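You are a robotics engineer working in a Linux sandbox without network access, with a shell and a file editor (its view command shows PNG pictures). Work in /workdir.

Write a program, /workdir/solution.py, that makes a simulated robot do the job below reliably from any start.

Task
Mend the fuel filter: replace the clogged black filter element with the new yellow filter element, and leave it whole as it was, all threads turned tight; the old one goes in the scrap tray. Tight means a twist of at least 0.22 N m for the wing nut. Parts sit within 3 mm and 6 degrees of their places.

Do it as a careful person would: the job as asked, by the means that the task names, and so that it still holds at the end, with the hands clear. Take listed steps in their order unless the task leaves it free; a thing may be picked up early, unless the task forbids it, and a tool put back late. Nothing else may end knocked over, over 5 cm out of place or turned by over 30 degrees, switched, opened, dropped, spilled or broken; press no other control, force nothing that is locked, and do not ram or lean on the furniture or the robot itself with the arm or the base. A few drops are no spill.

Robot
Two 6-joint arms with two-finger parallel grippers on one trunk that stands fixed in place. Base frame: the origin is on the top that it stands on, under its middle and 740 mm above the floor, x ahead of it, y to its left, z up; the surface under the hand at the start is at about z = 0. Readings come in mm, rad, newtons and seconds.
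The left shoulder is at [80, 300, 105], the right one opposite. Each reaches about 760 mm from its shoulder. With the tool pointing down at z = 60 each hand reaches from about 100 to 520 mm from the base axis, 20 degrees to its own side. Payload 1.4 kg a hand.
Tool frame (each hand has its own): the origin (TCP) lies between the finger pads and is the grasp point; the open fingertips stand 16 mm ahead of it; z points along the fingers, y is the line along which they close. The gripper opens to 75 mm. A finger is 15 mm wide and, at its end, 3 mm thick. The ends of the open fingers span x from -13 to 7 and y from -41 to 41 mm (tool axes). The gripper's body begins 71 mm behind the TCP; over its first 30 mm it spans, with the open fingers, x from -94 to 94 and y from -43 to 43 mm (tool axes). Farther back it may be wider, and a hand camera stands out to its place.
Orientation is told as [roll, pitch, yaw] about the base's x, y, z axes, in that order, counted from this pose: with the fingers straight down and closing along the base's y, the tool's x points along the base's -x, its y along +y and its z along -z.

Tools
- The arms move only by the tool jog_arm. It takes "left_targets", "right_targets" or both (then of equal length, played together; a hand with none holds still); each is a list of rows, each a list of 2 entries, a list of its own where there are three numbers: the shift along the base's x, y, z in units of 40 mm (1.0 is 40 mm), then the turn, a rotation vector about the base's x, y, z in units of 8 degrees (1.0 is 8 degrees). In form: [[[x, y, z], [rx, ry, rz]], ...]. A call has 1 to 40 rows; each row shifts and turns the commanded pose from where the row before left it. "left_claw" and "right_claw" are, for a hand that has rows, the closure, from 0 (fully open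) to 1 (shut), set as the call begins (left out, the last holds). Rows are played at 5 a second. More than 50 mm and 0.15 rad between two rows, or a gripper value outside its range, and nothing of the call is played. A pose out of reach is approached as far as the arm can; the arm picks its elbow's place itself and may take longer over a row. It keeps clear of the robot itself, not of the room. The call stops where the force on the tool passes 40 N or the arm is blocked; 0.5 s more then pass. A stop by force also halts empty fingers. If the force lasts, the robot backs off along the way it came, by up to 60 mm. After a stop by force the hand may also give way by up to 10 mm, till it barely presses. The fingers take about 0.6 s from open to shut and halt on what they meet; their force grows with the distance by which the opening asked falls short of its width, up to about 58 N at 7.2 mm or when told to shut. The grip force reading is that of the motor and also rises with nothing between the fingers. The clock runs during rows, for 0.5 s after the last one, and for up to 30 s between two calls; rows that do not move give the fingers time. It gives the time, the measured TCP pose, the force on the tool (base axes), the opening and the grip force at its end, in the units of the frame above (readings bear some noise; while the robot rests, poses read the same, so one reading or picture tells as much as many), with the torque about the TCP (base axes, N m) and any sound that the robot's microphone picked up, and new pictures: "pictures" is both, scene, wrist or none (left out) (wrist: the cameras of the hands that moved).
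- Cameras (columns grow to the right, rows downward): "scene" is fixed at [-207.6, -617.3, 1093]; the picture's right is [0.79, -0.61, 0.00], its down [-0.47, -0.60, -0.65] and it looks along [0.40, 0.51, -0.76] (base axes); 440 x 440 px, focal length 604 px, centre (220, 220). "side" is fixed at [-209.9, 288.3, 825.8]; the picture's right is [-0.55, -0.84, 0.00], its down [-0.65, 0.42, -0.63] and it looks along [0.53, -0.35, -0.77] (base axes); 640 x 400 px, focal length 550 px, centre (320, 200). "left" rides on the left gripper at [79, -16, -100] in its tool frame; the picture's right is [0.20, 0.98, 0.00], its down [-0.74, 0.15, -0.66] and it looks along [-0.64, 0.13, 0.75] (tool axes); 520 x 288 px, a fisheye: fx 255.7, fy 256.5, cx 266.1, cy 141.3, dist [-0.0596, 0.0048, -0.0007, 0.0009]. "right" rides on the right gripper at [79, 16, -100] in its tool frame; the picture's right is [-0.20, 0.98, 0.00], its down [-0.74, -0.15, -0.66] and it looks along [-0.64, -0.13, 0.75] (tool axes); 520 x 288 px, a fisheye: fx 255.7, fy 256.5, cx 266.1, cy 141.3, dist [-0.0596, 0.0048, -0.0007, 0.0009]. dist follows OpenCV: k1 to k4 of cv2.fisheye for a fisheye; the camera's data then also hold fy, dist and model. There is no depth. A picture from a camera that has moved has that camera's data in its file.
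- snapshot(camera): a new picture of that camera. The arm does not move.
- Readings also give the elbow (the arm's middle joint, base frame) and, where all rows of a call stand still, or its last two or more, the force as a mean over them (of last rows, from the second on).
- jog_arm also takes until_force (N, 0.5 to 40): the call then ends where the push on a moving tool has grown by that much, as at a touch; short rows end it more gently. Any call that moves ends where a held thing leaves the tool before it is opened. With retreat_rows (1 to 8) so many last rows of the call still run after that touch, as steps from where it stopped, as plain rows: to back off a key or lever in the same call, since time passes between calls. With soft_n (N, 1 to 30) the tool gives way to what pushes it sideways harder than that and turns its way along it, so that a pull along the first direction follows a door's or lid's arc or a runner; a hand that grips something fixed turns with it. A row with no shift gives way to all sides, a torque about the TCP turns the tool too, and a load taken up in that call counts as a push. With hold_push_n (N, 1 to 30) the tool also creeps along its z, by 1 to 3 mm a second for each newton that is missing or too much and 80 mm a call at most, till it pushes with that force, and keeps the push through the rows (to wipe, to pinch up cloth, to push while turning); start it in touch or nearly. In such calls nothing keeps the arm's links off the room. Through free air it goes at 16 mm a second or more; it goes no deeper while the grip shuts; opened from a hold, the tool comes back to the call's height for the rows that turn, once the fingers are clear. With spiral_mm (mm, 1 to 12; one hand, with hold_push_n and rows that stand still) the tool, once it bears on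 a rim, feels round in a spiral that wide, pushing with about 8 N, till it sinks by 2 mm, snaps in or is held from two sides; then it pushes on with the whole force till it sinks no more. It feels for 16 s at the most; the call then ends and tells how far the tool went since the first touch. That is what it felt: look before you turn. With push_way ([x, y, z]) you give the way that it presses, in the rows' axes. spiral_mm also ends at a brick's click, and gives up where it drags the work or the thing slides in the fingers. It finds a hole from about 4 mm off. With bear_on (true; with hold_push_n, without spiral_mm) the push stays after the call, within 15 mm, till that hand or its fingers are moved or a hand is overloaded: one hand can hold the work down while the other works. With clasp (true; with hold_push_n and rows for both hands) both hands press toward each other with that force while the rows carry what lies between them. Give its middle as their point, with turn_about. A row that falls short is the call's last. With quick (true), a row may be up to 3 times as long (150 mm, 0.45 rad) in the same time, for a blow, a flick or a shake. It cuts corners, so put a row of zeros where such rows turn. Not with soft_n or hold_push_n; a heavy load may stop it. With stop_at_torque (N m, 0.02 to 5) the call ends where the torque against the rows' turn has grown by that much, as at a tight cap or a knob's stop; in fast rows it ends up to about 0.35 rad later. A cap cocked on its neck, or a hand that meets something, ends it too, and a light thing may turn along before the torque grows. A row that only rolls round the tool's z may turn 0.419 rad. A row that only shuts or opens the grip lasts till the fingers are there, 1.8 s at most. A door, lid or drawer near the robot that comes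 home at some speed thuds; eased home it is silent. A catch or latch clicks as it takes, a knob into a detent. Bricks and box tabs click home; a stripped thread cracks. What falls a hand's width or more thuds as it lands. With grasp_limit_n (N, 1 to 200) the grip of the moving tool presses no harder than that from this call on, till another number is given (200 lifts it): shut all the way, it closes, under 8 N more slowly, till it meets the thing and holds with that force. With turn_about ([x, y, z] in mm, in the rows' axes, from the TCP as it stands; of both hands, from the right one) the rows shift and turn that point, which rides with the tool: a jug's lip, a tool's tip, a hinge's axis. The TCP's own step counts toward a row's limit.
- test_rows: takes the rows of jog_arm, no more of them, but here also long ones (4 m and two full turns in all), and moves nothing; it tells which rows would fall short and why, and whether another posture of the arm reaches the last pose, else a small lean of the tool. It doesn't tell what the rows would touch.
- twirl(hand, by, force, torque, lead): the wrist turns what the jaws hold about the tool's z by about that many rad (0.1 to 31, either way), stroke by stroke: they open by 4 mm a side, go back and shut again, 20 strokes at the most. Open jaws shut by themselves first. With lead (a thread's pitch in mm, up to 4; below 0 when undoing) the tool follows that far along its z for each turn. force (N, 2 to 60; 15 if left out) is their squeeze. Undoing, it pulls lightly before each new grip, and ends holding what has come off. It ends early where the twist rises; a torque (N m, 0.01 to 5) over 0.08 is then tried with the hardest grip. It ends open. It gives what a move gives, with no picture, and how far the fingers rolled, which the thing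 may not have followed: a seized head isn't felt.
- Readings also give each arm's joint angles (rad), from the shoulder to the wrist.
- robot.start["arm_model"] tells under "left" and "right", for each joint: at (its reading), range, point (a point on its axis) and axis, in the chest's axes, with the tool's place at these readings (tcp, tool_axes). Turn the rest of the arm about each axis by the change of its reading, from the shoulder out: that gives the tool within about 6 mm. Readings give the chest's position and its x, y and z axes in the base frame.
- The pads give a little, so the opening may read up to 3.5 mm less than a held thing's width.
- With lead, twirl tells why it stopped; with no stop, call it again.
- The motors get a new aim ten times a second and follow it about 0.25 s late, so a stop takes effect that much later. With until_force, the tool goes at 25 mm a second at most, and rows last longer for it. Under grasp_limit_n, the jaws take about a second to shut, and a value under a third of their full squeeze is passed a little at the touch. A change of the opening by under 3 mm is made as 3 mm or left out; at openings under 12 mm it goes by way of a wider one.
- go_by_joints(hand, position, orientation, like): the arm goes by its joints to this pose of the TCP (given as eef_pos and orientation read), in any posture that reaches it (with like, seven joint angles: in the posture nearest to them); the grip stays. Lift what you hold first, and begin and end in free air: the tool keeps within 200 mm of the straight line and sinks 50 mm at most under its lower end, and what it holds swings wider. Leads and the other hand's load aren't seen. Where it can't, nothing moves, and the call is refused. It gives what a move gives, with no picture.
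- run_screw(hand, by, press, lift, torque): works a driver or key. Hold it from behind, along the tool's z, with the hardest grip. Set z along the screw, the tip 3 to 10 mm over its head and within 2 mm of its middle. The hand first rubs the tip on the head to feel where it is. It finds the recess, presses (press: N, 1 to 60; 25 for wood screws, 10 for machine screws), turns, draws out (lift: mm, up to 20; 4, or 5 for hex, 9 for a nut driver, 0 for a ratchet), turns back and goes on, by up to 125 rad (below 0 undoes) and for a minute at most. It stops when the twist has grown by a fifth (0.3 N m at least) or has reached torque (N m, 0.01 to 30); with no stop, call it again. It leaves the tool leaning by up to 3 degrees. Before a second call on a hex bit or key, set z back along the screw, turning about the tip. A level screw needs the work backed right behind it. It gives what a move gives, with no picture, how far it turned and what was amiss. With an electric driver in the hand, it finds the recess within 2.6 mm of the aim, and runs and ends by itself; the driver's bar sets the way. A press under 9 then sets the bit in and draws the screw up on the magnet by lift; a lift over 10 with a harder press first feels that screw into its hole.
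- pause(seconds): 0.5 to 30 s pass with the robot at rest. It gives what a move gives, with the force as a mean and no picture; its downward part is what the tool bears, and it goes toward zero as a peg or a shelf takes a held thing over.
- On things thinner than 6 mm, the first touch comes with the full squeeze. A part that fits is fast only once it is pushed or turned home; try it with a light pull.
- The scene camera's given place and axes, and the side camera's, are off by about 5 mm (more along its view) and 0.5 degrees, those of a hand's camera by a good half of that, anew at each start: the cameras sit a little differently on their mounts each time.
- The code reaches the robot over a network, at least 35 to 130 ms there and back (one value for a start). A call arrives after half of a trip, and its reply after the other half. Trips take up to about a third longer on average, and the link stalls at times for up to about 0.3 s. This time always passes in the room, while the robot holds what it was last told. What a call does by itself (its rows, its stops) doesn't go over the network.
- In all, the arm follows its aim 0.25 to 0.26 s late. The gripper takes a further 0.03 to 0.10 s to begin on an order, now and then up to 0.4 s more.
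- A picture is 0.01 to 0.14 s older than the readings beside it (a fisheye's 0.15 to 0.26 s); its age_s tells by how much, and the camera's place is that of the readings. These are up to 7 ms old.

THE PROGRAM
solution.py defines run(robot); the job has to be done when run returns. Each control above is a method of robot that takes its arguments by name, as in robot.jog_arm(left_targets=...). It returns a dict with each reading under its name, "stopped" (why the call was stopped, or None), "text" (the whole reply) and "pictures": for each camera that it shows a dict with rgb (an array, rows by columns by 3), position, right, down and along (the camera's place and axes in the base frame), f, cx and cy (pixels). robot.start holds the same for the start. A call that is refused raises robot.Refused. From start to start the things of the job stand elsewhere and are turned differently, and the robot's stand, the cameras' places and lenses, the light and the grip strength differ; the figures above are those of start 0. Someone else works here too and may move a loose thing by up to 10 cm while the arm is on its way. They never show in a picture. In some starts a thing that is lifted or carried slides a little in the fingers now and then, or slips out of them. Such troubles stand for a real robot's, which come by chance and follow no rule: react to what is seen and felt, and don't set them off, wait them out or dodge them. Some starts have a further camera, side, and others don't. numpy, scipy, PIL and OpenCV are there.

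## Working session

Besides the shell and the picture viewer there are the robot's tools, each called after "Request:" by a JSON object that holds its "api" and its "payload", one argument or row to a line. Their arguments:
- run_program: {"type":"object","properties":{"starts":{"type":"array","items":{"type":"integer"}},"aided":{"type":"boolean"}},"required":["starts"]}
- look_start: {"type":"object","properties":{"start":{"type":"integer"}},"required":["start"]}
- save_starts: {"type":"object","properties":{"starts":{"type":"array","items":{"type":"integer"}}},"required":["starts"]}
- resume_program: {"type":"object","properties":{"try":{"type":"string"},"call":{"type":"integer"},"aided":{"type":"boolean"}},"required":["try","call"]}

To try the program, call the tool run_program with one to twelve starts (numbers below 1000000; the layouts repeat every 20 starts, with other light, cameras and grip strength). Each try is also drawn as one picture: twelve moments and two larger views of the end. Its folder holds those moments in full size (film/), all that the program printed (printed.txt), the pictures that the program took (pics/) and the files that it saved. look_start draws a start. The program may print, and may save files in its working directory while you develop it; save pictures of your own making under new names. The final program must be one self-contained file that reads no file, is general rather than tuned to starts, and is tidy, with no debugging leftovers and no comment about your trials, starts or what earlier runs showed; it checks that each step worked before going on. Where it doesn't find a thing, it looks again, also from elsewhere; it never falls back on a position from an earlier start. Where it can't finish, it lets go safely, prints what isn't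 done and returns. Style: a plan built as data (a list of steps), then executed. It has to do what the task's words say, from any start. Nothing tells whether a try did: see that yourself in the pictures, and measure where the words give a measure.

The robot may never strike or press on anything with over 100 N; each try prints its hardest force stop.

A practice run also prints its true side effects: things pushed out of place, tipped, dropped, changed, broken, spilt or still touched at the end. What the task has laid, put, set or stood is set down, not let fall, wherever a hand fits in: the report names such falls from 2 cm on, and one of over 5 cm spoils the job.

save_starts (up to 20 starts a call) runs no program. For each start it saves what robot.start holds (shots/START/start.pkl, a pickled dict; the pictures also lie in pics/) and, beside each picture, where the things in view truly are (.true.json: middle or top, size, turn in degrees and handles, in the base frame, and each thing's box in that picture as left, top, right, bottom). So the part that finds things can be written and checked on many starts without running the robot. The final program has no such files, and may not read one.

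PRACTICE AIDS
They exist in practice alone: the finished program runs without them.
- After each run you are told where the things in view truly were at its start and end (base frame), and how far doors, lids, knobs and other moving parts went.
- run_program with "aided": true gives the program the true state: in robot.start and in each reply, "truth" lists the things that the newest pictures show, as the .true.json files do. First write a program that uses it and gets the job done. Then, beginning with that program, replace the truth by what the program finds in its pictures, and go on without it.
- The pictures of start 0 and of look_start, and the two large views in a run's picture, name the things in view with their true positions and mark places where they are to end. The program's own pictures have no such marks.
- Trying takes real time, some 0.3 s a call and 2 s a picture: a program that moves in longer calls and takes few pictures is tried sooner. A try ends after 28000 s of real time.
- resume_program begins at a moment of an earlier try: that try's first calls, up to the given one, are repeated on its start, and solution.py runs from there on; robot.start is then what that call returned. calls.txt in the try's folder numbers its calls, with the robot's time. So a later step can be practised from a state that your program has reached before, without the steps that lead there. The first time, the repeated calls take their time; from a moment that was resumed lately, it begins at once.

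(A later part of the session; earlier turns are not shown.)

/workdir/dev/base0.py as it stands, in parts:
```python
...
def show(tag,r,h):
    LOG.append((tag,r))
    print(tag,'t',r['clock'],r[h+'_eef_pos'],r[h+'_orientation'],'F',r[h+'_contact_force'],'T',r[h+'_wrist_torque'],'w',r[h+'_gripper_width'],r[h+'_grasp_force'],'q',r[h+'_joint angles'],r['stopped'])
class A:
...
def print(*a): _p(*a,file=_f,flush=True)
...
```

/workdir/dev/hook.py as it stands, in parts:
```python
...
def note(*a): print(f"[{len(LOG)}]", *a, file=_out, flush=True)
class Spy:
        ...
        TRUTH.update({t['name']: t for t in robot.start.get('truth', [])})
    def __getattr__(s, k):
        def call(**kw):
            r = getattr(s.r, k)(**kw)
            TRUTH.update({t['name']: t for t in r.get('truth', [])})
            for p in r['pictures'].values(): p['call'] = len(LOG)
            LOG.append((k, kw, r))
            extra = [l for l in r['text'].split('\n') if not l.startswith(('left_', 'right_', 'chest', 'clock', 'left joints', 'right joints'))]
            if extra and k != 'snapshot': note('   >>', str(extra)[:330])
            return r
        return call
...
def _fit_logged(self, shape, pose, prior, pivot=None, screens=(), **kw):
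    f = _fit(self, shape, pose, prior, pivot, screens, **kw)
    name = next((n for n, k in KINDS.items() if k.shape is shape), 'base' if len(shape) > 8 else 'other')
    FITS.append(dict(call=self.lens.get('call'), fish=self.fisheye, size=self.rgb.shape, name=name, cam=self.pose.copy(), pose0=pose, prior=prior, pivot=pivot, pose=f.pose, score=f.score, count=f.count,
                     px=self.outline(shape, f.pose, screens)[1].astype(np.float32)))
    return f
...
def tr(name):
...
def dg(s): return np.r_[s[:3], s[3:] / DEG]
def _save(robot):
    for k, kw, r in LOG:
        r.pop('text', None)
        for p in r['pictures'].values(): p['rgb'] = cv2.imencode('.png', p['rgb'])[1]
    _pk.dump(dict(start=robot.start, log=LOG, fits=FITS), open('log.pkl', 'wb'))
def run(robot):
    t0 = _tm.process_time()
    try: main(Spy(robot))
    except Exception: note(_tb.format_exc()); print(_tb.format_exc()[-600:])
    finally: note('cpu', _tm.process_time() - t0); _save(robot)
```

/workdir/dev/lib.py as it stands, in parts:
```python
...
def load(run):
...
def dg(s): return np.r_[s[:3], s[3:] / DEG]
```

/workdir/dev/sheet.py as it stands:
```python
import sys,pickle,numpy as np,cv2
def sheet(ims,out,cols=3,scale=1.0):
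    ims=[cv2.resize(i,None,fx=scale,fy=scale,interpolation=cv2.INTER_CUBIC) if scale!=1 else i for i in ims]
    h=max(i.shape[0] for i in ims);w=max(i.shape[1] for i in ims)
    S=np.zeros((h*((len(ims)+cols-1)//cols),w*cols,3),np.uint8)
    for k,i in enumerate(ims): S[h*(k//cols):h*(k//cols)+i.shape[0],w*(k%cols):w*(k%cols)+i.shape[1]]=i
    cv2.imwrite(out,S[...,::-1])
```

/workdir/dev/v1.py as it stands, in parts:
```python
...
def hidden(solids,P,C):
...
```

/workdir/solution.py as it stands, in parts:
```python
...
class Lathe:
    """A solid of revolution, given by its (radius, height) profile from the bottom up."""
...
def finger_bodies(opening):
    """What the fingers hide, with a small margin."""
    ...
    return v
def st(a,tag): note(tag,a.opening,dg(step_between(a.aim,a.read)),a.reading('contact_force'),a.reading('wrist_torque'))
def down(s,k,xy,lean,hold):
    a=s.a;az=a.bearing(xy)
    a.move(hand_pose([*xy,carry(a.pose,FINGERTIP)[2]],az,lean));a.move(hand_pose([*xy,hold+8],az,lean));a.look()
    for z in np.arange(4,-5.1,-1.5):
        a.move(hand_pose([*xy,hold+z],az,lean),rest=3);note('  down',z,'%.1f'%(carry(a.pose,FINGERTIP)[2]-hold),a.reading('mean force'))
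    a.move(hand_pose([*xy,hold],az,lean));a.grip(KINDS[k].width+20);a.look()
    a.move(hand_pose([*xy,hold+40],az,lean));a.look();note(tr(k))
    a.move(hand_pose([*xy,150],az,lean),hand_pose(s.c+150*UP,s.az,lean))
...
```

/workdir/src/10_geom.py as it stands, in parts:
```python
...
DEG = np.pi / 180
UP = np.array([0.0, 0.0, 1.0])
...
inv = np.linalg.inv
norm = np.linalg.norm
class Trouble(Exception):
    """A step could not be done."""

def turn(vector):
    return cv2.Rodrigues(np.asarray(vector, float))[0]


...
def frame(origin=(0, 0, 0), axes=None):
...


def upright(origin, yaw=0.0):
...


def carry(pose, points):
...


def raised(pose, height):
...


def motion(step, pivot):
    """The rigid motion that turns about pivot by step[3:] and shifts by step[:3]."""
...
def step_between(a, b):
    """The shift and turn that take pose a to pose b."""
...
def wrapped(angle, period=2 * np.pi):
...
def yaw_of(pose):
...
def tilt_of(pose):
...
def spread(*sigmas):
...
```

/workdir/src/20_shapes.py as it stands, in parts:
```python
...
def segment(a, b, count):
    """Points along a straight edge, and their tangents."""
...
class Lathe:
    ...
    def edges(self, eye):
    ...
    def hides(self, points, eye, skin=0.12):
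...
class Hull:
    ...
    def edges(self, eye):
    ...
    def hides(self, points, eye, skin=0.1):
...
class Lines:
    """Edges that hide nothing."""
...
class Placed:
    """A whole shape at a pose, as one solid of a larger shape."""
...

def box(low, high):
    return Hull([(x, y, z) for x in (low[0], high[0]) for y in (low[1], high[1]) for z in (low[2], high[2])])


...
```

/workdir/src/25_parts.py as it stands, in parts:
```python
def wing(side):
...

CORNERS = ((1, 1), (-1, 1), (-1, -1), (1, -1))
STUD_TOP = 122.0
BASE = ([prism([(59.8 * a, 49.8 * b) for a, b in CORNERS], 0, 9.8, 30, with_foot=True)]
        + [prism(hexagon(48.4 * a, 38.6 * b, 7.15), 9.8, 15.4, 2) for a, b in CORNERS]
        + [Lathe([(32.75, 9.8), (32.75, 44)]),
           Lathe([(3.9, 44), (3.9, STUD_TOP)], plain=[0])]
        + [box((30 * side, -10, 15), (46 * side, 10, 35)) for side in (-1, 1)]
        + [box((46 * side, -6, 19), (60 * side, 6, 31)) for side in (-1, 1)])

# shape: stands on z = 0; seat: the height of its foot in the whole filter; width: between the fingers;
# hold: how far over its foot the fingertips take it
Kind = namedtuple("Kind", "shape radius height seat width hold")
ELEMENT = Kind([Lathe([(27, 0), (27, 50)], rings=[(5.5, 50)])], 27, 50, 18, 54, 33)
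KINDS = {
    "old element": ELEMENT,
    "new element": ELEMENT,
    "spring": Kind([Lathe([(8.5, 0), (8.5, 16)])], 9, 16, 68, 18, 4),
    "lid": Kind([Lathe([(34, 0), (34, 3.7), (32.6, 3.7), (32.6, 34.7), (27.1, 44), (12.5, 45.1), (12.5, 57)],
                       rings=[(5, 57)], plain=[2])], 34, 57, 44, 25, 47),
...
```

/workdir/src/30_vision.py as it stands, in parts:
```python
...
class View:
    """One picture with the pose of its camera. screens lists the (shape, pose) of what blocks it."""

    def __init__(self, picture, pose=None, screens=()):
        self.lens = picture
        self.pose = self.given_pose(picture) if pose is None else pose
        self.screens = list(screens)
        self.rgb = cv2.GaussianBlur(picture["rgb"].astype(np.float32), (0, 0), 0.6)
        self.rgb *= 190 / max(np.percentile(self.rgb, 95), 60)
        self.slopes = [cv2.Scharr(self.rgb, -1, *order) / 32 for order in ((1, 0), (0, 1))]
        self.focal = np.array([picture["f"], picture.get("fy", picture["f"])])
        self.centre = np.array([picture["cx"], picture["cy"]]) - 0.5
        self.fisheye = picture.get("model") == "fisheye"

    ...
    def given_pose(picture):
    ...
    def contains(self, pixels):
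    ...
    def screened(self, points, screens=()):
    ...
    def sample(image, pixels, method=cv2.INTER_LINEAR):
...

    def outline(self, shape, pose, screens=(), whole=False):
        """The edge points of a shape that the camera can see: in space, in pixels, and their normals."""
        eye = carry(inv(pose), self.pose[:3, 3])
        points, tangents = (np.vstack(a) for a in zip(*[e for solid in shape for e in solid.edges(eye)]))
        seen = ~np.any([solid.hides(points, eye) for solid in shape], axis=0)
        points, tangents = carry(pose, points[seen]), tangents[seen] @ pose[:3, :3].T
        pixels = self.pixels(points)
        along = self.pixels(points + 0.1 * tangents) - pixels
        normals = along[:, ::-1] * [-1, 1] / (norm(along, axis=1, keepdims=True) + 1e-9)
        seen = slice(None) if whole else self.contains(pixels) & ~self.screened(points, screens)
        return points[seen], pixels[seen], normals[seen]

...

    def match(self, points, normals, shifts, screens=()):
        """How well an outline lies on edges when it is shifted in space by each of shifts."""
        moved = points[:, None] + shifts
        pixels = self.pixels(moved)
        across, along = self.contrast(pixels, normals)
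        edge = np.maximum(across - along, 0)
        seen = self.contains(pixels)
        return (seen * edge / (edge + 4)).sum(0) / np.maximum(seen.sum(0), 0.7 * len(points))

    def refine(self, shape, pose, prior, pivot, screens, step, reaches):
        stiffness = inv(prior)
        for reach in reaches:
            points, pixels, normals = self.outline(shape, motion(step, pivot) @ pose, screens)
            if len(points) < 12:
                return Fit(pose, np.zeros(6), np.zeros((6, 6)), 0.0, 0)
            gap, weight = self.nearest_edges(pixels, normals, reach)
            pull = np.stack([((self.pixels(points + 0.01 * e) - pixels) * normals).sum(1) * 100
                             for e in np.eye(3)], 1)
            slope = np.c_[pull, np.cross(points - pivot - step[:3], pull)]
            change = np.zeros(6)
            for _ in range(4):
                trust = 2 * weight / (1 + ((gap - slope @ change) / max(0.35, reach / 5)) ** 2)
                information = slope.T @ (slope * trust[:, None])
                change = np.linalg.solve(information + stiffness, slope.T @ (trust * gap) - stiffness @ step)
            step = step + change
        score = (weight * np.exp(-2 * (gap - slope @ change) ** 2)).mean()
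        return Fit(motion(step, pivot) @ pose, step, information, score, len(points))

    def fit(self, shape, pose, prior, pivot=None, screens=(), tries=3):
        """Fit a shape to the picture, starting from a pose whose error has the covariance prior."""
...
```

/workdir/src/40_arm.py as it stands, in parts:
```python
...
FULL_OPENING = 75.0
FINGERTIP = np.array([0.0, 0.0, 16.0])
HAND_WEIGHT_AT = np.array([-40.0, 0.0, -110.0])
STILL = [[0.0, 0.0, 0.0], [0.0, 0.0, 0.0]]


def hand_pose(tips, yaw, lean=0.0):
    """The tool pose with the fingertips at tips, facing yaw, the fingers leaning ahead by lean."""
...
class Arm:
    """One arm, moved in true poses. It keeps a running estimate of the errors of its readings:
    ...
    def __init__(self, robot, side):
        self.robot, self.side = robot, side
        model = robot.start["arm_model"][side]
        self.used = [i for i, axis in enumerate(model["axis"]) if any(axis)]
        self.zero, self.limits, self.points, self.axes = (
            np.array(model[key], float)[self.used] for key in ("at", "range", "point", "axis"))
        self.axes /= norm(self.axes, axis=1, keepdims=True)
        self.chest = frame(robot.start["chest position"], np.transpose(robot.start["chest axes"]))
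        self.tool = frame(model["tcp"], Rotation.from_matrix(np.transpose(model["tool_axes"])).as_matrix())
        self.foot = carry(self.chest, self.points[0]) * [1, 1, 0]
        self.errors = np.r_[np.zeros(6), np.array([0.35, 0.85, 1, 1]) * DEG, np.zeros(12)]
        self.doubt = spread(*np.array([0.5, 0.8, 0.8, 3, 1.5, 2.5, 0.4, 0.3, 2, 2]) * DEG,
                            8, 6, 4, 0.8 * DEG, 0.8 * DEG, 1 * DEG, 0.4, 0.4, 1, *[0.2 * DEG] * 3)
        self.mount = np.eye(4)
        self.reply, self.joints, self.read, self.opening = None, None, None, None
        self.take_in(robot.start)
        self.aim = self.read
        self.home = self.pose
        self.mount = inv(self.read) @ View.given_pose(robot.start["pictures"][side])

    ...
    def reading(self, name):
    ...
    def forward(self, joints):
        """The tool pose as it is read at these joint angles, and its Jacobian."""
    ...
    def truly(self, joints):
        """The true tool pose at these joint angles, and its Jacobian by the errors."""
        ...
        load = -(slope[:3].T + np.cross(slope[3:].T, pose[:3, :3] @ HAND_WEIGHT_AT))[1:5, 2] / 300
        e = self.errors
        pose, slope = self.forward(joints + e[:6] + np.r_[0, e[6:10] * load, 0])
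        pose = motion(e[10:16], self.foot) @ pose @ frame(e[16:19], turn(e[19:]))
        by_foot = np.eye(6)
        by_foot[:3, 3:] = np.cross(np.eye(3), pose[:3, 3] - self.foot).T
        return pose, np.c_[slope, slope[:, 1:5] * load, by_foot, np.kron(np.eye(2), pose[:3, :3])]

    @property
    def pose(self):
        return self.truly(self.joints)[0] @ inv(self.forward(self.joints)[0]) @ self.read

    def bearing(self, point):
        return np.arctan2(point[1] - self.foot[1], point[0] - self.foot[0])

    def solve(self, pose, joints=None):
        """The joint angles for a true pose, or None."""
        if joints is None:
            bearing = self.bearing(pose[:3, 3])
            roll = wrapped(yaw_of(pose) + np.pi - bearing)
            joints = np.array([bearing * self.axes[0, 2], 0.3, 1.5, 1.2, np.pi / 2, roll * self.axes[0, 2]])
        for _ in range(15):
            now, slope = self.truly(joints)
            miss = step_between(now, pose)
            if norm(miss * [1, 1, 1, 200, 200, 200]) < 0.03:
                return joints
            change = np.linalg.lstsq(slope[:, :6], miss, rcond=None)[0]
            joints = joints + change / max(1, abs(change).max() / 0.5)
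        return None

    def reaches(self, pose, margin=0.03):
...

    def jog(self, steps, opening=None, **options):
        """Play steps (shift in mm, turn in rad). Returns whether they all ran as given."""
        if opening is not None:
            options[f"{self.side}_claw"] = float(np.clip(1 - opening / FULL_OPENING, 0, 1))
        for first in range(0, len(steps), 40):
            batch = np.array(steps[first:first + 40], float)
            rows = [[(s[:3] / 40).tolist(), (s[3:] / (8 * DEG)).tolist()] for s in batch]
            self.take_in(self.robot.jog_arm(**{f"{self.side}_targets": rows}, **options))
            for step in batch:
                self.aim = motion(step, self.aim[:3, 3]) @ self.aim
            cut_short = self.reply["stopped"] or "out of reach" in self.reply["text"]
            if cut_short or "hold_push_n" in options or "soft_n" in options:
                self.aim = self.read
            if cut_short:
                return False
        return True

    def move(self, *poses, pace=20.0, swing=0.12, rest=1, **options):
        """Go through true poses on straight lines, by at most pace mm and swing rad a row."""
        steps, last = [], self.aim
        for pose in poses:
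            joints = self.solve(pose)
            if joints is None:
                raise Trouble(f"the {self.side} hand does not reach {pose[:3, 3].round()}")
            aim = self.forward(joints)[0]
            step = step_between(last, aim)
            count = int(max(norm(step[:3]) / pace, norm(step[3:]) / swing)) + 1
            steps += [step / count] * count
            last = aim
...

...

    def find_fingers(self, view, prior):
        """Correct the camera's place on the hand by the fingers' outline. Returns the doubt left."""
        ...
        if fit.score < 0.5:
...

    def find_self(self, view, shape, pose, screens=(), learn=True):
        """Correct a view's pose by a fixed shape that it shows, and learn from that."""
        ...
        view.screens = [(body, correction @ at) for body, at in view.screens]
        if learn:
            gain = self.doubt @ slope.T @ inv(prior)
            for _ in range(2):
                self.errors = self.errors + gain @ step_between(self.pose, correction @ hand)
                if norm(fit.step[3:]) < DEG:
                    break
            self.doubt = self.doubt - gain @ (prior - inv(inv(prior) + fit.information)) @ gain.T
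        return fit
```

View /tmp/a.png

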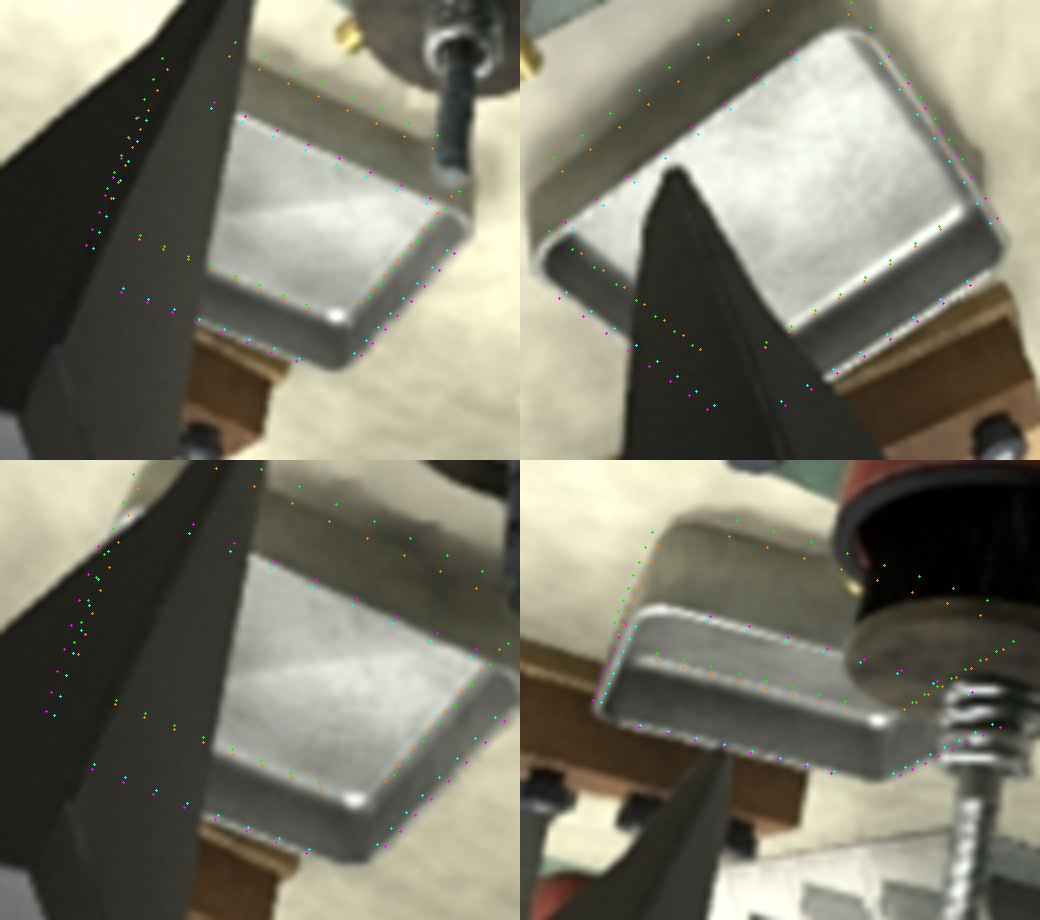

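```bash
cd /workdir && python3 - <<'E'
import re
s=open('src/30_vision.py').read()
a=s.index('    def match(self');b=s.index('    def refine(self')
s=s[:a]+'''    def level_edges(self, grid):
        """The edges on a level grid of points in space, as complex numbers of twice their direction."""
        pixels = self.pixels(grid)
        flat = self.sample(self.rgb, pixels)
        slope = (cv2.Scharr(flat, -1, 1, 0) + 1j * cv2.Scharr(flat, -1, 0, 1)) / 32
        pixel_step = np.sqrt(sum(np.square(np.gradient(pixels, axis=k)).sum(-1) for k in (0, 1)) / 2)
        field = (slope ** 2).mean(-1) / ((abs(slope) ** 2).mean(-1) + 16 * np.clip(pixel_step, 0.5, 1.5) ** 2)
        coarse = grid[::3, ::3]
        blocked = self.screened(coarse.reshape(-1, 3)).reshape(coarse.shape[:2]).astype(np.uint8)
        blocked = cv2.resize(cv2.dilate(blocked, None), grid.shape[1::-1], interpolation=cv2.INTER_NEAREST)
        return (field * self.contains(pixels) * (1 - blocked)).astype(np.complex64)

    def votes(self, shape, grid, yaws):
        """How well a shape's level edges fit, for each yaw and each point of a level grid."""
        cell = grid[0, 1, 0] - grid[0, 0, 0]
        points, tangents = visible_edges(shape, 1e5 * UP)
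        level = abs(tangents[:, 2]) < 0.1
        places, ways = (a[level, 0] + 1j * a[level, 1] for a in (points / cell, tangents))
        heights = np.round(points[level, 2])
        half = int(abs(places).max()) + 1
        votes = np.zeros((len(yaws), *grid.shape[:2]), np.float32)
        for z in np.unique(heights):
            field = self.level_edges(grid + z * UP)
            for vote, spin in zip(votes, np.exp(1j * np.asarray(yaws))):
                at = np.round(places[heights == z] * spin) + half * (1 + 1j)
                kernel = np.zeros((2 * half + 1, 2 * half + 1), np.complex64)
                np.add.at(kernel, (at.imag.astype(int), at.real.astype(int)), -(ways[heights == z] * spin) ** 2)
                vote += cv2.filter2D(field.real, -1, kernel.real) + cv2.filter2D(field.imag, -1, kernel.imag)
        return votes / len(places)

    def hue_share(self, paint, pose):
        """The share of a painted band round an upright thing that shows its hue; None if it is hidden."""
        radius, low, high, hues = paint
        eye = carry(inv(pose), self.pose[:3, 3])
        a, z = np.meshgrid(np.arctan2(eye[1], eye[0]) + np.linspace(-1, 1, 15), np.linspace(low, high, 5))
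        points = carry(pose, np.c_[radius * np.cos(a.ravel()), radius * np.sin(a.ravel()), z.ravel()])
        pixels = self.pixels(points)
        seen = self.contains(pixels) & ~self.screened(points)
        if seen.mean() < 0.3:
            return None
        hue, saturation, _ = cv2.cvtColor(self.sample(self.rgb, pixels[seen, None]), cv2.COLOR_RGB2HSV).T
        return (((hue - hues[0]) % 360 < hues[1] - hues[0]) & (saturation > 0.5)).mean()

'''+s[b:]
s=s.replace('''        eye = carry(inv(pose), self.pose[:3, 3])
        points, tangents = (np.vstack(a) for a in zip(*[e for solid in shape for e in solid.edges(eye)]))
        seen = ~np.any([solid.hides(points, eye) for solid in shape], axis=0)
        points, tangents = carry(pose, points[seen]), tangents[seen] @ pose[:3, :3].T
''','''        points, tangents = visible_edges(shape, carry(inv(pose), self.pose[:3, 3]))
        points, tangents = carry(pose, points), tangents @ pose[:3, :3].T
''').replace("screens=(), whole=False):","screens=()):").replace("slice(None) if whole else ","")
open('src/30_vision.py','w').write(s)
s=open('src/20_shapes.py').read()
s=s.replace('''def box(low''','''def visible_edges(shape, eye):
    points, tangents = (np.vstack(a) for a in zip(*[e for solid in shape for e in solid.edges(eye)]))
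    seen = ~np.any([solid.hides(points, eye) for solid in shape], axis=0)
    return points[seen], tangents[seen]


def box(low''')
open('src/20_shapes.py','w').write(s)
s=open('src/25_parts.py').read()
s=s.replace('''
# shape: stands''','''TRAY = [Lines([segment(*carry(upright((0, 0, z), k * np.pi / 2), [(half, -48, 0), (half, 48, 0)]), count)
               for half, z, count in ((59, 30, 30), (56.5, 2, 15)) for k in range(4)])]

# shape: stands''')
open('src/25_parts.py','w').write(s)
E
cat > dev/t8.py <<'E'
exec(open('/workdir/dev/lib.py').read())
import json,time
def truth(n):
    T={}
    for f in glob.glob(f'shots/{n}/pics/*.true.json'):
        j=json.load(open(f))
        for t in (j if isinstance(j,list) else j['things']): T[t['name']]=t
    return T
def search(views,shape,centre,span,cell,yaws,slack,paint=None,k=4):
    steps=np.arange(-span,span+1,cell)
    grid=np.stack([*np.meshgrid(steps,steps),np.zeros((len(steps),)*2)],-1)+centre
    s=2*int(round(slack/cell))+1
    tot=sum(np.array([cv2.dilate(v,np.ones((s,s)))+.2*v for v in view.votes(shape,grid,yaws)]).clip(0) for view in views)
    m=tot.max(0);out=[]
    for _ in range(k):
        i=np.unravel_index(m.argmax(),m.shape);P=upright(grid[i],yaws[tot[:,i[0],i[1]].argmax()]);val=m[i]
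        m[norm(grid-grid[i],axis=-1)<20]=0
        fs=[v.fit(shape,P,spread(slack,slack,1,0,0,.06),tries=1) for v in views]
        out.append((P,val,[f.score for f in fs],[v.hue_share(paint,f.pose) or 0 for v,f in zip(views,fs)] if paint else [],fs))
    return out
W=BASE+[Placed(KINDS[k].shape,frame(KINDS[k].seat*UP)) for k in ('lid','washer','wing nut')]
for n in range(20):
    st=pickle.load(open(f'shots/{n}/start.pkl','rb'));T=truth(n)
    views=[View(st['pictures'][c]) for c in sys.argv[1].split(',')]
    line=f'{n:2d}'
    for nm,sh,yaws,paint in (('filter lid',W,np.arange(0,180,6)*DEG,(33,15,38,(-25,22))),('yellow filter element',ELEMENT.shape,[0],(27,8,42,(25,65))),('scrap',TRAY,np.arange(0,90,4)*DEG,None)):
        t0=time.time();o=search(views,sh,[300,0,0],360,2,yaws,5,paint,2);t=T.get(nm,{'top':[0,0]});c=t.get('centre') or t['top']
        line+=' | %3d '%norm(o[0][0][:2,3]-c[:2])+' / '.join('%.2f %s %s'%(q[1],np.array(q[2]),np.array(q[3]).round(1)) for q in o)
    print(line,'%.1f'%(time.time()-t0))
E
python3 dev/t8.py scene
```

```text
 0 |   9 0.51 [0.6] [0.7] / 0.26 [0.22] [0] |  10 0.83 [0.73] [0.9] / 0.39 [0.28] [0] |   7 0.54 [0.49] [] / 0.53 [0.47] [] 1.0
 1 |   5 0.50 [0.58] [0.8] / 0.28 [0.21] [0] |   5 0.71 [0.68] [0.8] / 0.35 [0.28] [0] |   3 0.80 [0.53] [] / 0.64 [0.53] [] 0.9
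 2 |  10 0.40 [0.46] [0.6] / 0.28 [0.23] [0] |   8 0.65 [0.59] [0.8] / 0.33 [0.37] [0] |  14 0.96 [0.61] [] / 0.67 [0.51] [] 0.9
 3 |   6 0.50 [0.52] [0.8] / 0.27 [0.2] [0] |   9 0.81 [0.67] [0.8] / 0.43 [0.21] [0] |   8 0.77 [0.59] [] / 0.61 [0.47] [] 0.9
 4 |  23 0.42 [0.53] [0.8] / 0.23 [0.24] [0] |  21 0.73 [0.58] [0.9] / 0.36 [0.28] [0] |  28 0.87 [0.61] [] / 0.61 [0.6] [] 0.9
 5 |  17 0.33 [0.5] [0.8] / 0.25 [0.19] [0] |  12 0.91 [0.73] [0.8] / 0.44 [0.31] [0] |  15 0.74 [0.49] [] / 0.58 [0.48] [] 0.9
 6 |   2 0.42 [0.53] [0.8] / 0.26 [0.22] [0] |   5 0.79 [0.72] [0.8] / 0.44 [0.4] [0] | 124 0.40 [0.34] [] / 0.38 [0.38] [] 1.0
 7 |  10 0.48 [0.56] [0.8] / 0.27 [0.22] [0] |  11 0.51 [0.68] [1.] / 0.34 [0.35] [0] |   7 1.05 [0.78] [] / 0.83 [0.77] [] 0.9
 8 |   7 0.49 [0.57] [0.9] / 0.27 [0.21] [0] |   8 0.74 [0.72] [0.9] / 0.36 [0.26] [0] |   9 0.94 [0.67] [] / 0.74 [0.67] [] 0.9
 9 |   5 0.42 [0.54] [0.9] / 0.23 [0.19] [0] |   5 0.66 [0.58] [0.7] / 0.37 [0.24] [0] |   7 0.82 [0.64] [] / 0.67 [0.65] [] 0.9
10 |   7 0.54 [0.59] [0.7] / 0.31 [0.16] [0] |   6 0.80 [0.7] [0.8] / 0.38 [0.43] [0] |  12 1.10 [0.73] [] / 0.73 [0.56] [] 0.9
11 |   5 0.45 [0.65] [0.7] / 0.21 [0.2] [0] | 479 0.36 [0.31] [0.8] / 0.35 [0.3] [0] |   5 0.83 [0.62] [] / 0.55 [0.39] [] 0.9
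12 |  14 0.53 [0.56] [0.7] / 0.26 [0.19] [0] |  13 0.67 [0.52] [0.7] / 0.47 [0.38] [0] |  18 0.88 [0.62] [] / 0.61 [0.59] [] 0.9
13 |  15 0.48 [0.57] [0.9] / 0.25 [0.2] [0] |  14 0.74 [0.68] [0.8] / 0.34 [0.25] [0] |  11 1.02 [0.61] [] / 0.80 [0.43] [] 0.9
14 |   8 0.46 [0.59] [0.9] / 0.26 [0.18] [0] |   7 0.81 [0.67] [0.9] / 0.48 [0.19] [0.4] | 579 0.54 [0.41] [] / 0.50 [0.36] [] 0.9
15 |   7 0.45 [0.61] [0.7] / 0.27 [0.23] [0] |   6 0.88 [0.77] [0.8] / 0.51 [0.42] [0] |   8 0.89 [0.7] [] / 0.57 [0.46] [] 0.9
16 |   6 0.61 [0.67] [0.7] / 0.25 [0.21] [0] |   6 0.86 [0.77] [0.8] / 0.39 [0.4] [0] |   9 1.01 [0.67] [] / 0.69 [0.67] [] 0.9
17 |   3 0.41 [0.58] [0.7] / 0.27 [0.21] [0] |   3 0.83 [0.67] [0.8] / 0.41 [0.33] [0] |   8 0.98 [0.67] [] / 0.71 [0.73] [] 0.9
18 |   8 0.45 [0.52] [0.8] / 0.27 [0.19] [0] |   7 0.70 [0.76] [0.8] / 0.39 [0.26] [0] | 141 0.50 [0.37] [] / 0.44 [0.37] [] 0.9
19 |   2 0.49 [0.5] [0.7] / 0.25 [0.19] [0] |   1 0.81 [0.69] [0.8] / 0.37 [0.38] [0] |   7 0.61 [0.4] [] / 0.49 [0.38] [] 0.9
```

```bash
cd /workdir && cp -r src /tmp/src_old && python3 - <<'E'
s=open('src/25_parts.py').read()
s=s[:s.index('# shape: stands')]+'''# A shape stands on z = 0. period: the turn after which it looks the same (0 if it is round);
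# paint: a coloured band round it (radius, from height, to height, range of hues);
# seat: the height of its foot in the whole filter; bore: the height in it where the stud enters its hole;
# width: between the fingers; hold: how far over its foot the fingertips take it.
Kind = namedtuple("Kind", "shape radius height period paint seat bore width hold", defaults=[0, None, 0, 0, 0, 0])
OLD, NEW, SPRING, LID, WASHER, NUT = "old element", "new element", "spring", "lid", "washer", "wing nut"
TRAY, FILTER = "scrap tray", "filter"
ELEMENT = Kind([Lathe([(27, 0), (27, 50)], rings=[(5.5, 50)])], 27, 50, seat=18, width=54, hold=30)
KINDS = {
    OLD: ELEMENT,
    NEW: ELEMENT._replace(paint=(27, 8, 42, (25, 65))),
    SPRING: Kind([Lathe([(8.2, 0.8), (8.2, 15.2)], rings=[(6, 15.2)])], 9, 16, seat=68, width=17.5, hold=4),
    LID: Kind([Lathe([(34, 0), (34, 3.7), (32.6, 3.7), (32.6, 34.7), (27.1, 44), (12.5, 45.1), (12.5, 57)],
                     rings=[(5, 57)], plain=[2])], 34, 57, seat=44, bore=42, width=25, hold=47),
    WASHER: Kind([Lathe([(11.4, 0), (11.4, 8.2)], rings=[(5, 8.2)])], 11.5, 8.2, seat=101, width=22.6, hold=1.5),
    NUT: Kind([Lathe([(8.75, 0), (8.75, 12.4)], rings=[(4.9, 12.4)]), wing(1), wing(-1)], 20.5, 21,
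              period=np.pi, paint=(8, 3, 11, (25, 65)), seat=109.2, width=17.5, hold=2),
    TRAY: Kind([square(59, 30, 30), square(56.5, 2, 15)], 80, 30, period=np.pi / 2),
}
KINDS[FILTER] = Kind(BASE + [Placed(KINDS[name].shape, frame(KINDS[name].seat * UP)) for name in (LID, WASHER)],
                     78, 130, period=np.pi, paint=(33, 15, 38, (-25, 22)))
'''
a=s.index('TRAY = [Lines');b=s.index('# A shape stands')
s=s[:a]+'\n'+s[b:]
s=s.replace('''CORNERS = ''','''def square(half, z, count):
    """The straight parts of a level square with round corners."""
    side = [(half, -48, 0), (half, 48, 0)]
    return Lines([segment(*carry(upright(z * UP, k * np.pi / 2), side), count) for k in range(4)])


CORNERS = ''',1).replace("STUD_TOP = 122.0\n","STUD_TOP = 122.0\nPITCH = 1.25\nTRAY_FLOOR = 4.0\n")
open('src/25_parts.py','w').write(s)

s=open('src/10_geom.py').read()
s=s.replace('''def turn(vector)''','''class Slipped(Trouble):
    """A held part has left the fingers."""


def turn(vector)''')
open('src/10_geom.py','w').write(s)

s=open('src/30_vision.py').read()
s+='''
    def match(self, kind, pose, prior, screens=(), yaws=(0,)):
        """The best fit of a thing over some turns about its axis. A wrong colour spoils the score."""
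        fits = [self.fit(kind.shape, pose @ upright((0, 0, 0), yaw), prior, screens=screens) for yaw in yaws]
        fit = max(fits, key=lambda f: f.score)
        share = kind.paint and self.hue_share(kind.paint, fit.pose)
        return fit if share is None or share > 0.25 else fit._replace(score=0.0)


def level_grid(centre, span, cell):
    steps = np.arange(-span, span + cell / 2, cell)
    return np.stack(np.meshgrid(steps + centre[0], steps + centre[1], [0.0]), -1)[:, :, 0]


def search(views, kind, centre, span, slack, taken=()):
    """Where a thing stands on the table, by several views that agree within slack mm; None if it is not seen.
    taken lists circles (centre, radius) where it is not."""
    cell = 2.0 if kind.radius > 25 else 1.25
    grid = level_grid(centre, span, cell)
    yaws = np.arange(0, kind.period or 0.01, 6 / kind.radius)
    window = np.ones((2 * round(slack / cell) + 1,) * 2)
    votes = sum(np.array([cv2.dilate(v, window) + 0.2 * v for v in view.votes(kind.shape, grid, yaws)]).clip(0) ** 2
                for view in views)
    merit = votes.max(0)
    for place, radius in taken:
        merit[norm(grid[..., :2] - place[:2], axis=-1) < radius] = 0
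    best, most = None, 0.0
    for _ in range(5):
        row, column = np.unravel_index(merit.argmax(), merit.shape)
        guess = upright(grid[row, column], yaws[votes[:, row, column].argmax()])
        merit[norm(grid - guess[:3, 3], axis=-1) < kind.radius] = 0
        fits = [view.match(kind, guess, spread(slack, slack, 1, 0, 0, 4 / kind.radius)) for view in views]
        fits.sort(key=lambda f: f.score * np.sqrt(f.count))
        evidence = sum(max(f.score - 0.35, 0) * f.count / (fits[-1].count + 1) for f in fits)
        note('   cand', guess[:2, 3], '%.2f' % evidence, np.array([f.score for f in fits]))  #D
        if evidence > max(most, 0.08):
            best, most = upright(fits[-1].pose[:3, 3] * [1, 1, 0], yaw_of(fits[-1].pose)), evidence
    return best
'''
open('src/30_vision.py','w').write(s)

s=open('src/40_arm.py').read()
s=s.replace("STILL = [[0.0, 0.0, 0.0], [0.0, 0.0, 0.0]]\n","LEANS = np.arange(0.05, 0.71, 0.05)\n")
s=s.replace('''        self.reply, self.joints, self.read, self.opening = None, None, None, None
''','''        self.reply = self.joints = self.read = self.opening = self.gripped = None
''').replace("        self.home = self.pose\n","").replace("        self.mount = np.eye(4)\n","")
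s=s.replace('''    def bearing(self''','''    @property
    def goal(self):
        """The true pose that the arm is pulling toward."""
        pose = self.pose
        return motion(step_between(self.read, self.aim), pose[:3, 3]) @ pose

    @property
    def stance(self):
        """The fingertips, yaw and lean of the goal."""
        goal = self.goal
        bearing = self.bearing(goal[:3, 3])
        return carry(goal, FINGERTIP), bearing + wrapped(yaw_of(goal) + np.pi - bearing), np.arcsin(-goal[2, 0])

    def bearing(self''')
s=s.replace('''    def jog(self''','''    def least_lean(self, tips, yaw, wanted=0.0):
        """The lean nearest to the wanted one with which the hand gets there, or None."""
        leans = [wanted] + sorted(LEANS, key=lambda lean: abs(lean - wanted))
        return next((lean for lean in leans if self.reaches(hand_pose(tips, yaw, lean))), None)

    def jog(self''')
s=s.replace('''            if cut_short:
                return False
''','''            if self.gripped and self.opening < self.gripped - 4:
                raise Slipped("a part slipped out of the fingers")
            if cut_short:
                return False
''')
a=s.index('    def move(self');b=s.index('    def find_fingers')
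s=s[:a]+'''    def aim_for(self, pose):
        joints = self.solve(pose)
        if joints is None:
            raise Trouble(f"the {self.side} hand does not reach {pose[:3, 3].round()}")
        return self.forward(joints)[0]

    def move(self, *poses, pace=20.0, swing=0.12, rest=1, start=None, **options):
        """Go through true poses on straight lines, by at most pace mm and swing rad a row."""
        steps, last = [], self.aim if start is None else self.aim_for(start)
        for aim in map(self.aim_for, poses):
            step = step_between(last, aim)
            count = int(max(norm(step[:3]) / pace, norm(step[3:]) / swing)) + 1
            steps += [step / count] * count
            last = aim
        return self.jog(steps + [np.zeros(6)] * rest, **options)

    def lift(self, height, pace=5.0, **options):
        """Go straight up, or down."""
        goal = self.goal
        heights = np.linspace(0, height, 2 + int(abs(height) / 25))[1:]
        return self.move(*[raised(goal, h) for h in heights], pace=pace, start=goal, **options)

    def nudge(self, shift=(0, 0, 0), size=2.0):
        """A small, exact shift. It ends in a shrinking circle, which frees the joints from their friction."""
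        share = np.arange(8) / 8
        circle = np.r_[size * (1 - share) * np.exp(4j * np.pi * share), 0, 0]
        offsets = np.c_[circle.real, circle.imag, np.zeros((10, 4))] + np.r_[shift, 0, 0, 0]
        return self.jog(np.diff(offsets, axis=0, prepend=0))

    def settle(self, pose):
        """Work off what the soft joints have left between the hand and a pose."""
        self.nudge()
        miss = step_between(self.pose, pose)[:3]
        if norm(miss) > 6:
            raise Trouble(f"something is in the way of the {self.side} hand")
        if norm(miss) > 0.5:
            self.nudge(miss)

    def grip(self, force):
        self.jog(np.zeros((2, 6)), opening=0, grasp_limit_n=force)

    def open(self, opening):
        self.gripped = None
        self.jog(np.zeros((2, 6)), opening=opening, grasp_limit_n=200)

    def look(self):
        """A picture from the hand's camera, taken at rest."""
        self.jog(np.zeros((1, 6)), pictures="wrist")
        pose = self.pose
        return View(self.reply["pictures"][self.side], pose @ self.mount, [(finger_bodies(self.opening), pose)])

'''+s[b:]
s=s.replace(", screens=(), learn=True):",", screens=()):")
a=s.index('        if learn:')
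s=s[:a]+'''        gain = self.doubt @ slope.T @ inv(prior)
        for _ in range(1 if norm(fit.step[3:]) < DEG else 2):
            self.errors = self.errors + gain @ step_between(self.pose, correction @ hand)
        self.doubt = self.doubt - gain @ (prior - inv(inv(prior) + fit.information)) @ gain.T
        return fit

    def doubt_landmark(self, point, shift, yaw):
        """Allow for the error in the place and turn of what the arm will take its bearings from."""
        slope = np.zeros((len(self.errors), 3))
        slope[10:12, :2] = np.eye(2)
        slope[10:16, 2] = np.r_[np.cross(UP, self.foot - point), UP]
        self.doubt = self.doubt + slope @ spread(shift, shift, yaw) @ slope.T

    def learn_height(self, rise):
        """Take in that a touch has shown the hand to be higher than thought by rise."""
        slope = self.truly(self.joints)[1][2]
        gain = self.doubt @ slope / (slope @ self.doubt @ slope + 0.5 ** 2)
        self.errors = self.errors + gain * rise
        self.doubt = self.doubt - np.outer(gain, slope @ self.doubt)
'''
open('src/40_arm.py','w').write(s)
E
cat > src/50_bench.py <<'E'


# ------------------------------------------------------------------------------------------- bench

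def hand_points(opening):
    """Points all over the underside of a hand, in the tool frame."""
    fingers = [(x, side * (opening / 2 + y), z) for side in (-1, 1)
               for z, back, thick in ((16, -7, 3), (3, -18, 5), (-11, -30, 8), (-25, -42, 13), (-40, -53, 20),
                                      (-55, -66, 26))
               for x in np.linspace(back, 7, 5) for y in (0, thick)]
    body = [(x, y, -71) for x in np.linspace(-94, 94, 14) for y in np.linspace(-48, 48, 8)]
    camera = [(x, y, -92) for x in (100, 115) for y in np.linspace(-45, 45, 7)]
    return np.array(fingers + body + camera)


class Bench:
    """What is known of the filter and of the things round it."""

    def __init__(self, feet):
        self.robot_parts = [(np.zeros(3), 45, 70), (np.zeros(3), 28, 600)] + [(foot, 55, 140) for foot in feet]
        self.base = None
        self.stack = [OLD, SPRING, LID, WASHER, NUT]
        self.at = {}

    @property
    def stud(self):
        return self.base[:3, 3]

    def place_filter(self, base):
        self.base = base
        self.at.update({name: raised(base, KINDS[name].seat) for name in self.stack})

    def landmark(self):
        """The filter's base with what is known to sit exactly on it."""
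        exact = [name for name in self.stack if name != NUT and not norm(self.at[name][:2, 3] - self.stud[:2])]
        return BASE + [Placed(KINDS[name].shape, frame(KINDS[name].seat * UP)) for name in exact]

    def screens(self, but=None):
        return [(BASE, self.base)] + [(KINDS[name].shape, pose) for name, pose in self.at.items() if name != but]

    def posts(self, but=()):
        """Everything as upright cylinders: (centre, radius, top)."""
        own = [(self.stud, radius, top) for radius, top in ((50, 10), (34, 44), (5, STUD_TOP))]
        own += [(carry(self.base, (46 * a, 36 * b, 0)), 20, 16) for a, b in CORNERS]
        own += [(carry(self.base, (46 * a, 0, 0)), 16, 35) for a in (-1, 1)]
        things = [(pose[:3, 3], KINDS[name].radius, pose[2, 3] + KINDS[name].height)
                  for name, pose in self.at.items() if name not in but]
        return self.robot_parts + own + things

    def overlap(self, points, margin, but=()):
        """By how much these points have to rise to clear everything by margin."""
        rise = 0.0
        for centre, radius, top in self.posts(but):
            over = norm(points[:, :2] - centre[:2], axis=1) < radius + margin
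            rise = max(rise, (top + margin - points[over, 2]).max(initial=0))
        return rise

    def free_spots(self, name, views):
        """Places on bare table where a part can wait, best first: on the robot's side of the filter,
        away from the tray."""
        grid = level_grid(self.stud, 360, 3)
        seen = [view.contains(view.pixels(grid)) for view in views]
        busy = sum(abs(view.level_edges(grid)) > 0.5 for view in views) / np.maximum(sum(seen), 1)
        busy = cv2.blur(np.where(sum(seen), busy, 1.0), (31, 31))[::4, ::4].ravel()
        spots = grid[::4, ::4].reshape(-1, 3)
        gap = np.min([norm(spots[:, :2] - c[:2], axis=1) - r for c, r, _ in self.posts([name])], 0) - KINDS[name].radius
        from_robot = np.min([norm(spots - centre, axis=1) for centre, _, _ in self.robot_parts], 0)
        away, to_tray = spots - self.stud, self.at[TRAY][:3, 3] - self.stud
        cost = (norm(away, axis=1) + 500 * busy + 4 * (50 - gap).clip(0) + 3 * away[:, 0].clip(0)
                + 2 * (away @ to_tray / norm(to_tray)).clip(0) + 2 * (180 - from_robot).clip(0))
        return [spots[i] for i in np.argsort(cost)[:150] if gap[i] > 25 and busy[i] < 0.2]
E
cat > src/60_job.py <<'E'


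# --------------------------------------------------------------------------------------------- job

SEEN = 0.33
SQUEEZE = 30
HARDEST = 200
TWISTS = (0, 0.5, -0.5, 1.0, -1.0, 1.5, -1.5)
TIGHT = 0.35


class Job:
    """The steps of the repair, and the skills that they share."""

    def __init__(self, robot):
        self.robot = robot
        self.arms = [Arm(robot, side) for side in ("left", "right")]
        self.bench = Bench([arm.foot for arm in self.arms])
        self.cameras = {name: np.zeros(3) for name in ("scene", "side") if name in robot.start["pictures"]}
        self.ready, self.views = [], []
        self.arm = self.held = self.grasp = None

    # ---- looking

    def fixed_views(self):
        views = {}
        for name, shift in self.cameras.items():
            picture = self.robot.snapshot(camera=name)["pictures"][name]
            views[name] = View(picture, frame(shift) @ View.given_pose(picture))
        return views

    def look(self):
        """A view from the working hand. It corrects the hand's pose and that of the part in it."""
        arm, bench = self.arm, self.bench
        view = arm.look()
        screens = bench.screens()[1:]
        if self.held:
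            self.check_grasp(view)
            view.screens.append((KINDS[self.held].shape, arm.pose @ self.grasp))
        if norm((arm.pose[:3, 3] - bench.stud)[:2]) < 130 and arm.pose[2, 3] > 60:
            fit = arm.find_self(view, bench.landmark(), bench.base, screens)
            note('   self', dg(fit.step), '%.2f' % fit.score, fit.count)  #D
            view.anchored = fit.score >= 0.3
        return view

    def check_grasp(self, view):
        """See whether the held part has moved in the fingers."""
        kind, hand = KINDS[self.held], self.arm.pose
        axes = np.kron(np.eye(2), turn(self.arm.stance[1] * UP))
        near, far = (view.fit(kind.shape, hand @ self.grasp, axes @ spread(*sigmas) @ axes.T, carry(hand, FINGERTIP))
                     for sigmas in ((0.7, 0.5, 0.4, 0.005, 0.015, 0.1), (2, 0.5, 4, 0.01, 0.08, 0.15)))
        fit = far if far.score > near.score + 0.07 else near
        note('   grasp', dg(axes.T @ near.step), '%.2f' % near.score, dg(axes.T @ far.step), '%.2f' % far.score, off(self, self.held, fit.pose))  #D
        if fit.score > 0.25:
            self.grasp = inv(hand) @ fit.pose

    def sight(self, name, slack, rise=1.0):
        """Look for a thing within a few mm of where it is thought to be. Returns whether it is there."""
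        kind, bench = KINDS[name], self.bench
        yaws = np.arange(-3, 4) * 0.17 if name == NUT else (0,)
        prior = spread(slack, slack, rise, 0.005, 0.005, 0.1)
        fit = self.look().match(kind, bench.at[name], prior, bench.screens(name), yaws)
        note('   sight', name, dg(fit.step), '%.2f' % fit.score, fit.count, 'z %.2f yaw %.0f' % (fit.pose[2, 3], yaw_of(fit.pose) / DEG), off(self, name, fit.pose))  #D
        if fit.score > SEEN:
            bench.at[name] = upright(fit.pose[:3, 3], yaw_of(fit.pose))
        return fit.score > SEEN

    def locate(self, name, views, centre, span):
        bench = self.bench
        taken = [(bench.stud, 55)] + [(pose[:3, 3], min(KINDS[other].radius, 60))
                                      for other, pose in bench.at.items() if other != name]
        pose = search(views, KINDS[name], centre, span, 4, taken + [post[:2] for post in bench.robot_parts])
        note('  locate', name, pose is not None and off(self, name, pose))  #D
        if pose is not None:
            bench.at[name] = pose
        return pose is not None

    def look_round(self, centre):
        """Views of the table round a place, from some way before it."""
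        views, bearing = [], self.arm.bearing(centre)
        distance = np.clip(norm((centre - self.arm.foot)[:2]) - 70, 170, 330)
        for aside, twist in ((0, 0), (0.15, -0.6), (-0.15, 0.6)):
            self.travel(carry(upright(self.arm.foot, bearing + aside), (distance, 0, 145)), bearing + twist, 0.0)
            views.append(self.look())
        return views

    def find_again(self, name):
        """Search for a thing that is not where it was: near there first, then with every camera."""
        bench = self.bench
        centre = bench.at.get(name, bench.base)[:3, 3]
        views = self.look_round(centre)
        if self.locate(name, views, centre, 160):
            return
        for arm in [self.arm] if self.held else self.ready:
            self.use(arm)
            views += self.look_round(bench.stud) + self.look_round((bench.stud + arm.foot) / 2 + [100, 0, 0])
        self.rest()
        if not self.locate(name, views + list(self.fixed_views().values()), bench.stud, 380):
            raise Trouble(f"the {name} is nowhere to be seen")

    # ---- moving

    def extent(self, pose, opening):
        """Points on the hand and under what it holds."""
        points = hand_points(opening)
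        if self.held:
            disc = level_grid((0, 0), 36, 6).reshape(-1, 3)
            points = np.vstack([points, carry(self.grasp, disc[norm(disc, axis=1) < KINDS[self.held].radius + 3])])
        return carry(pose, points)

    def travel(self, tips, yaw, lean, opening=None):
        """Take the hand there, passing over whatever stands between."""
        arm = self.arm
        start, end = np.r_[arm.stance], np.r_[tips, yaw, lean]
        count = int(max(norm((end - start)[:2]) / 18, abs(end - start)[3:].max() / 0.11)) + 2
        way = np.linspace(start, end, count)
        way[1:-1, 2] = min(start[2], end[2])
        widest = max(arm.opening, opening or 0)
        way[:, 2] += [self.bench.overlap(self.extent(hand_pose(w[:3], *w[3:]), widest), 8) for w in way]
        way[:, 2] = np.minimum(np.maximum.accumulate(way[:, 2]), np.maximum.accumulate(way[::-1, 2])[::-1])
        way[:, 2] = cv2.dilate(way[:, 2].copy(), np.ones((3, 1))).ravel()
        for w in way:
            w[4] = arm.least_lean(w[:3], w[3], w[4])
        if np.isnan(way).any():
            raise Trouble(f"the {arm.side} hand finds no way to {np.round(tips)}")
        if not arm.move(*[hand_pose(w[:3], *w[3:]) for w in [*way, end]], opening=opening) and arm.reply["stopped"]:
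            raise Trouble(f"the {arm.side} arm was stopped: {arm.reply['stopped']}")

    @staticmethod
    def resting_stance(arm):
        yaw = 0.2 * np.sign(arm.foot[1])
        return carry(upright(arm.foot, yaw), (215, 0, 150)), yaw, 0.05

    def rest(self):
        if self.arm:
            self.travel(*self.resting_stance(self.arm))

    def use(self, arm):
        """Make this the working arm; the other one gets out of the way."""
        if arm is not self.arm:
            self.rest()
            self.arm = arm

    @staticmethod
    def grip_pose(name, foot, yaw, lean):
        return hand_pose(foot + (KINDS[name].hold + 7 * np.sin(lean)) * UP, yaw, lean)

    @staticmethod
    def gape(name):
        return min(KINDS[name].width + 26, FULL_OPENING)

    def free_twist(self, arm, name, foot, lean, twists=TWISTS):
        """The first twist of the hand with which it can take or leave a part there, or None."""
        on_stud = norm((foot - self.bench.stud)[:2]) < 10
        rise = STUD_TOP + 8 - foot[2] if on_stud else 40
        for twist in twists:
            pose = self.grip_pose(name, foot, arm.bearing(foot) + twist, lean)
            points = carry(pose, hand_points(self.gape(name)))
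            if on_stud or not self.bench.overlap(points, 5, [name, TRAY] if name == OLD else [name]):
                if arm.reaches(pose) and arm.reaches(raised(pose, rise)):
                    return twist
        return None

    def choose_hold(self, name, sites, arms, leans=LEANS):
        """The arm, the lean and, for each site (foot, allowed twists), the twist to hold a part with."""
        best, least = None, np.inf
        for lean in leans:
            for arm in arms:
                cost = lean + 0.07 * (arm is not self.arm)
                if cost >= least:
                    continue
                twists = [self.free_twist(arm, name, foot, lean, allowed(arm)) for foot, allowed in sites]
                if None not in twists and cost + 0.3 * np.abs(twists).sum() < least:
                    best, least = (arm, lean, twists), cost + 0.3 * np.abs(twists).sum()
        return best

    def site_of(self, name):
        """Where a part is, and the twists with which an arm may take it."""
        pose = self.bench.at[name]
        foot = pose[:3, 3]
        if name == NUT:
            return foot, lambda arm: [wrapped(yaw_of(pose) - arm.bearing(foot), np.pi)]
        return foot, lambda arm: TWISTS

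    # ---- taking and leaving

    @property
    def held_lean(self):
        """The lean of the hand at which the held part stands upright."""
        return np.arctan2(-self.grasp[0, 2], -self.grasp[2, 2])

    @property
    def held_height(self):
        return (self.arm.pose @ self.grasp)[2, 3]

    def carry_to(self, foot, twist=0.0):
        yaw = self.arm.bearing(foot) + twist
        offset = (hand_pose((0, 0, 0), yaw, self.held_lean) @ self.grasp)[:3, 3]
        self.travel(foot - offset, yaw, self.held_lean)

    def close_on(self, name, force):
        arm, kind = self.arm, KINDS[name]
        arm.grip(force)
        note('  grip', name, arm.opening, arm.reading('grasp_force'))  #D
        if not kind.width - 4 < arm.opening < kind.width + 2:
            arm.open(self.gape(name))
            raise Trouble(f"the fingers missed the {name}")

    def take_over(self, name):
        """From now on the part between the fingers goes with the hand."""
        self.held, self.grasp = name, inv(self.arm.pose) @ self.bench.at.pop(name)
        self.grasp[1, 3] = 0
        self.arm.gripped = self.arm.opening
        if name in self.bench.stack:
            self.bench.stack.remove(name)

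    def reach_for(self, name, goal):
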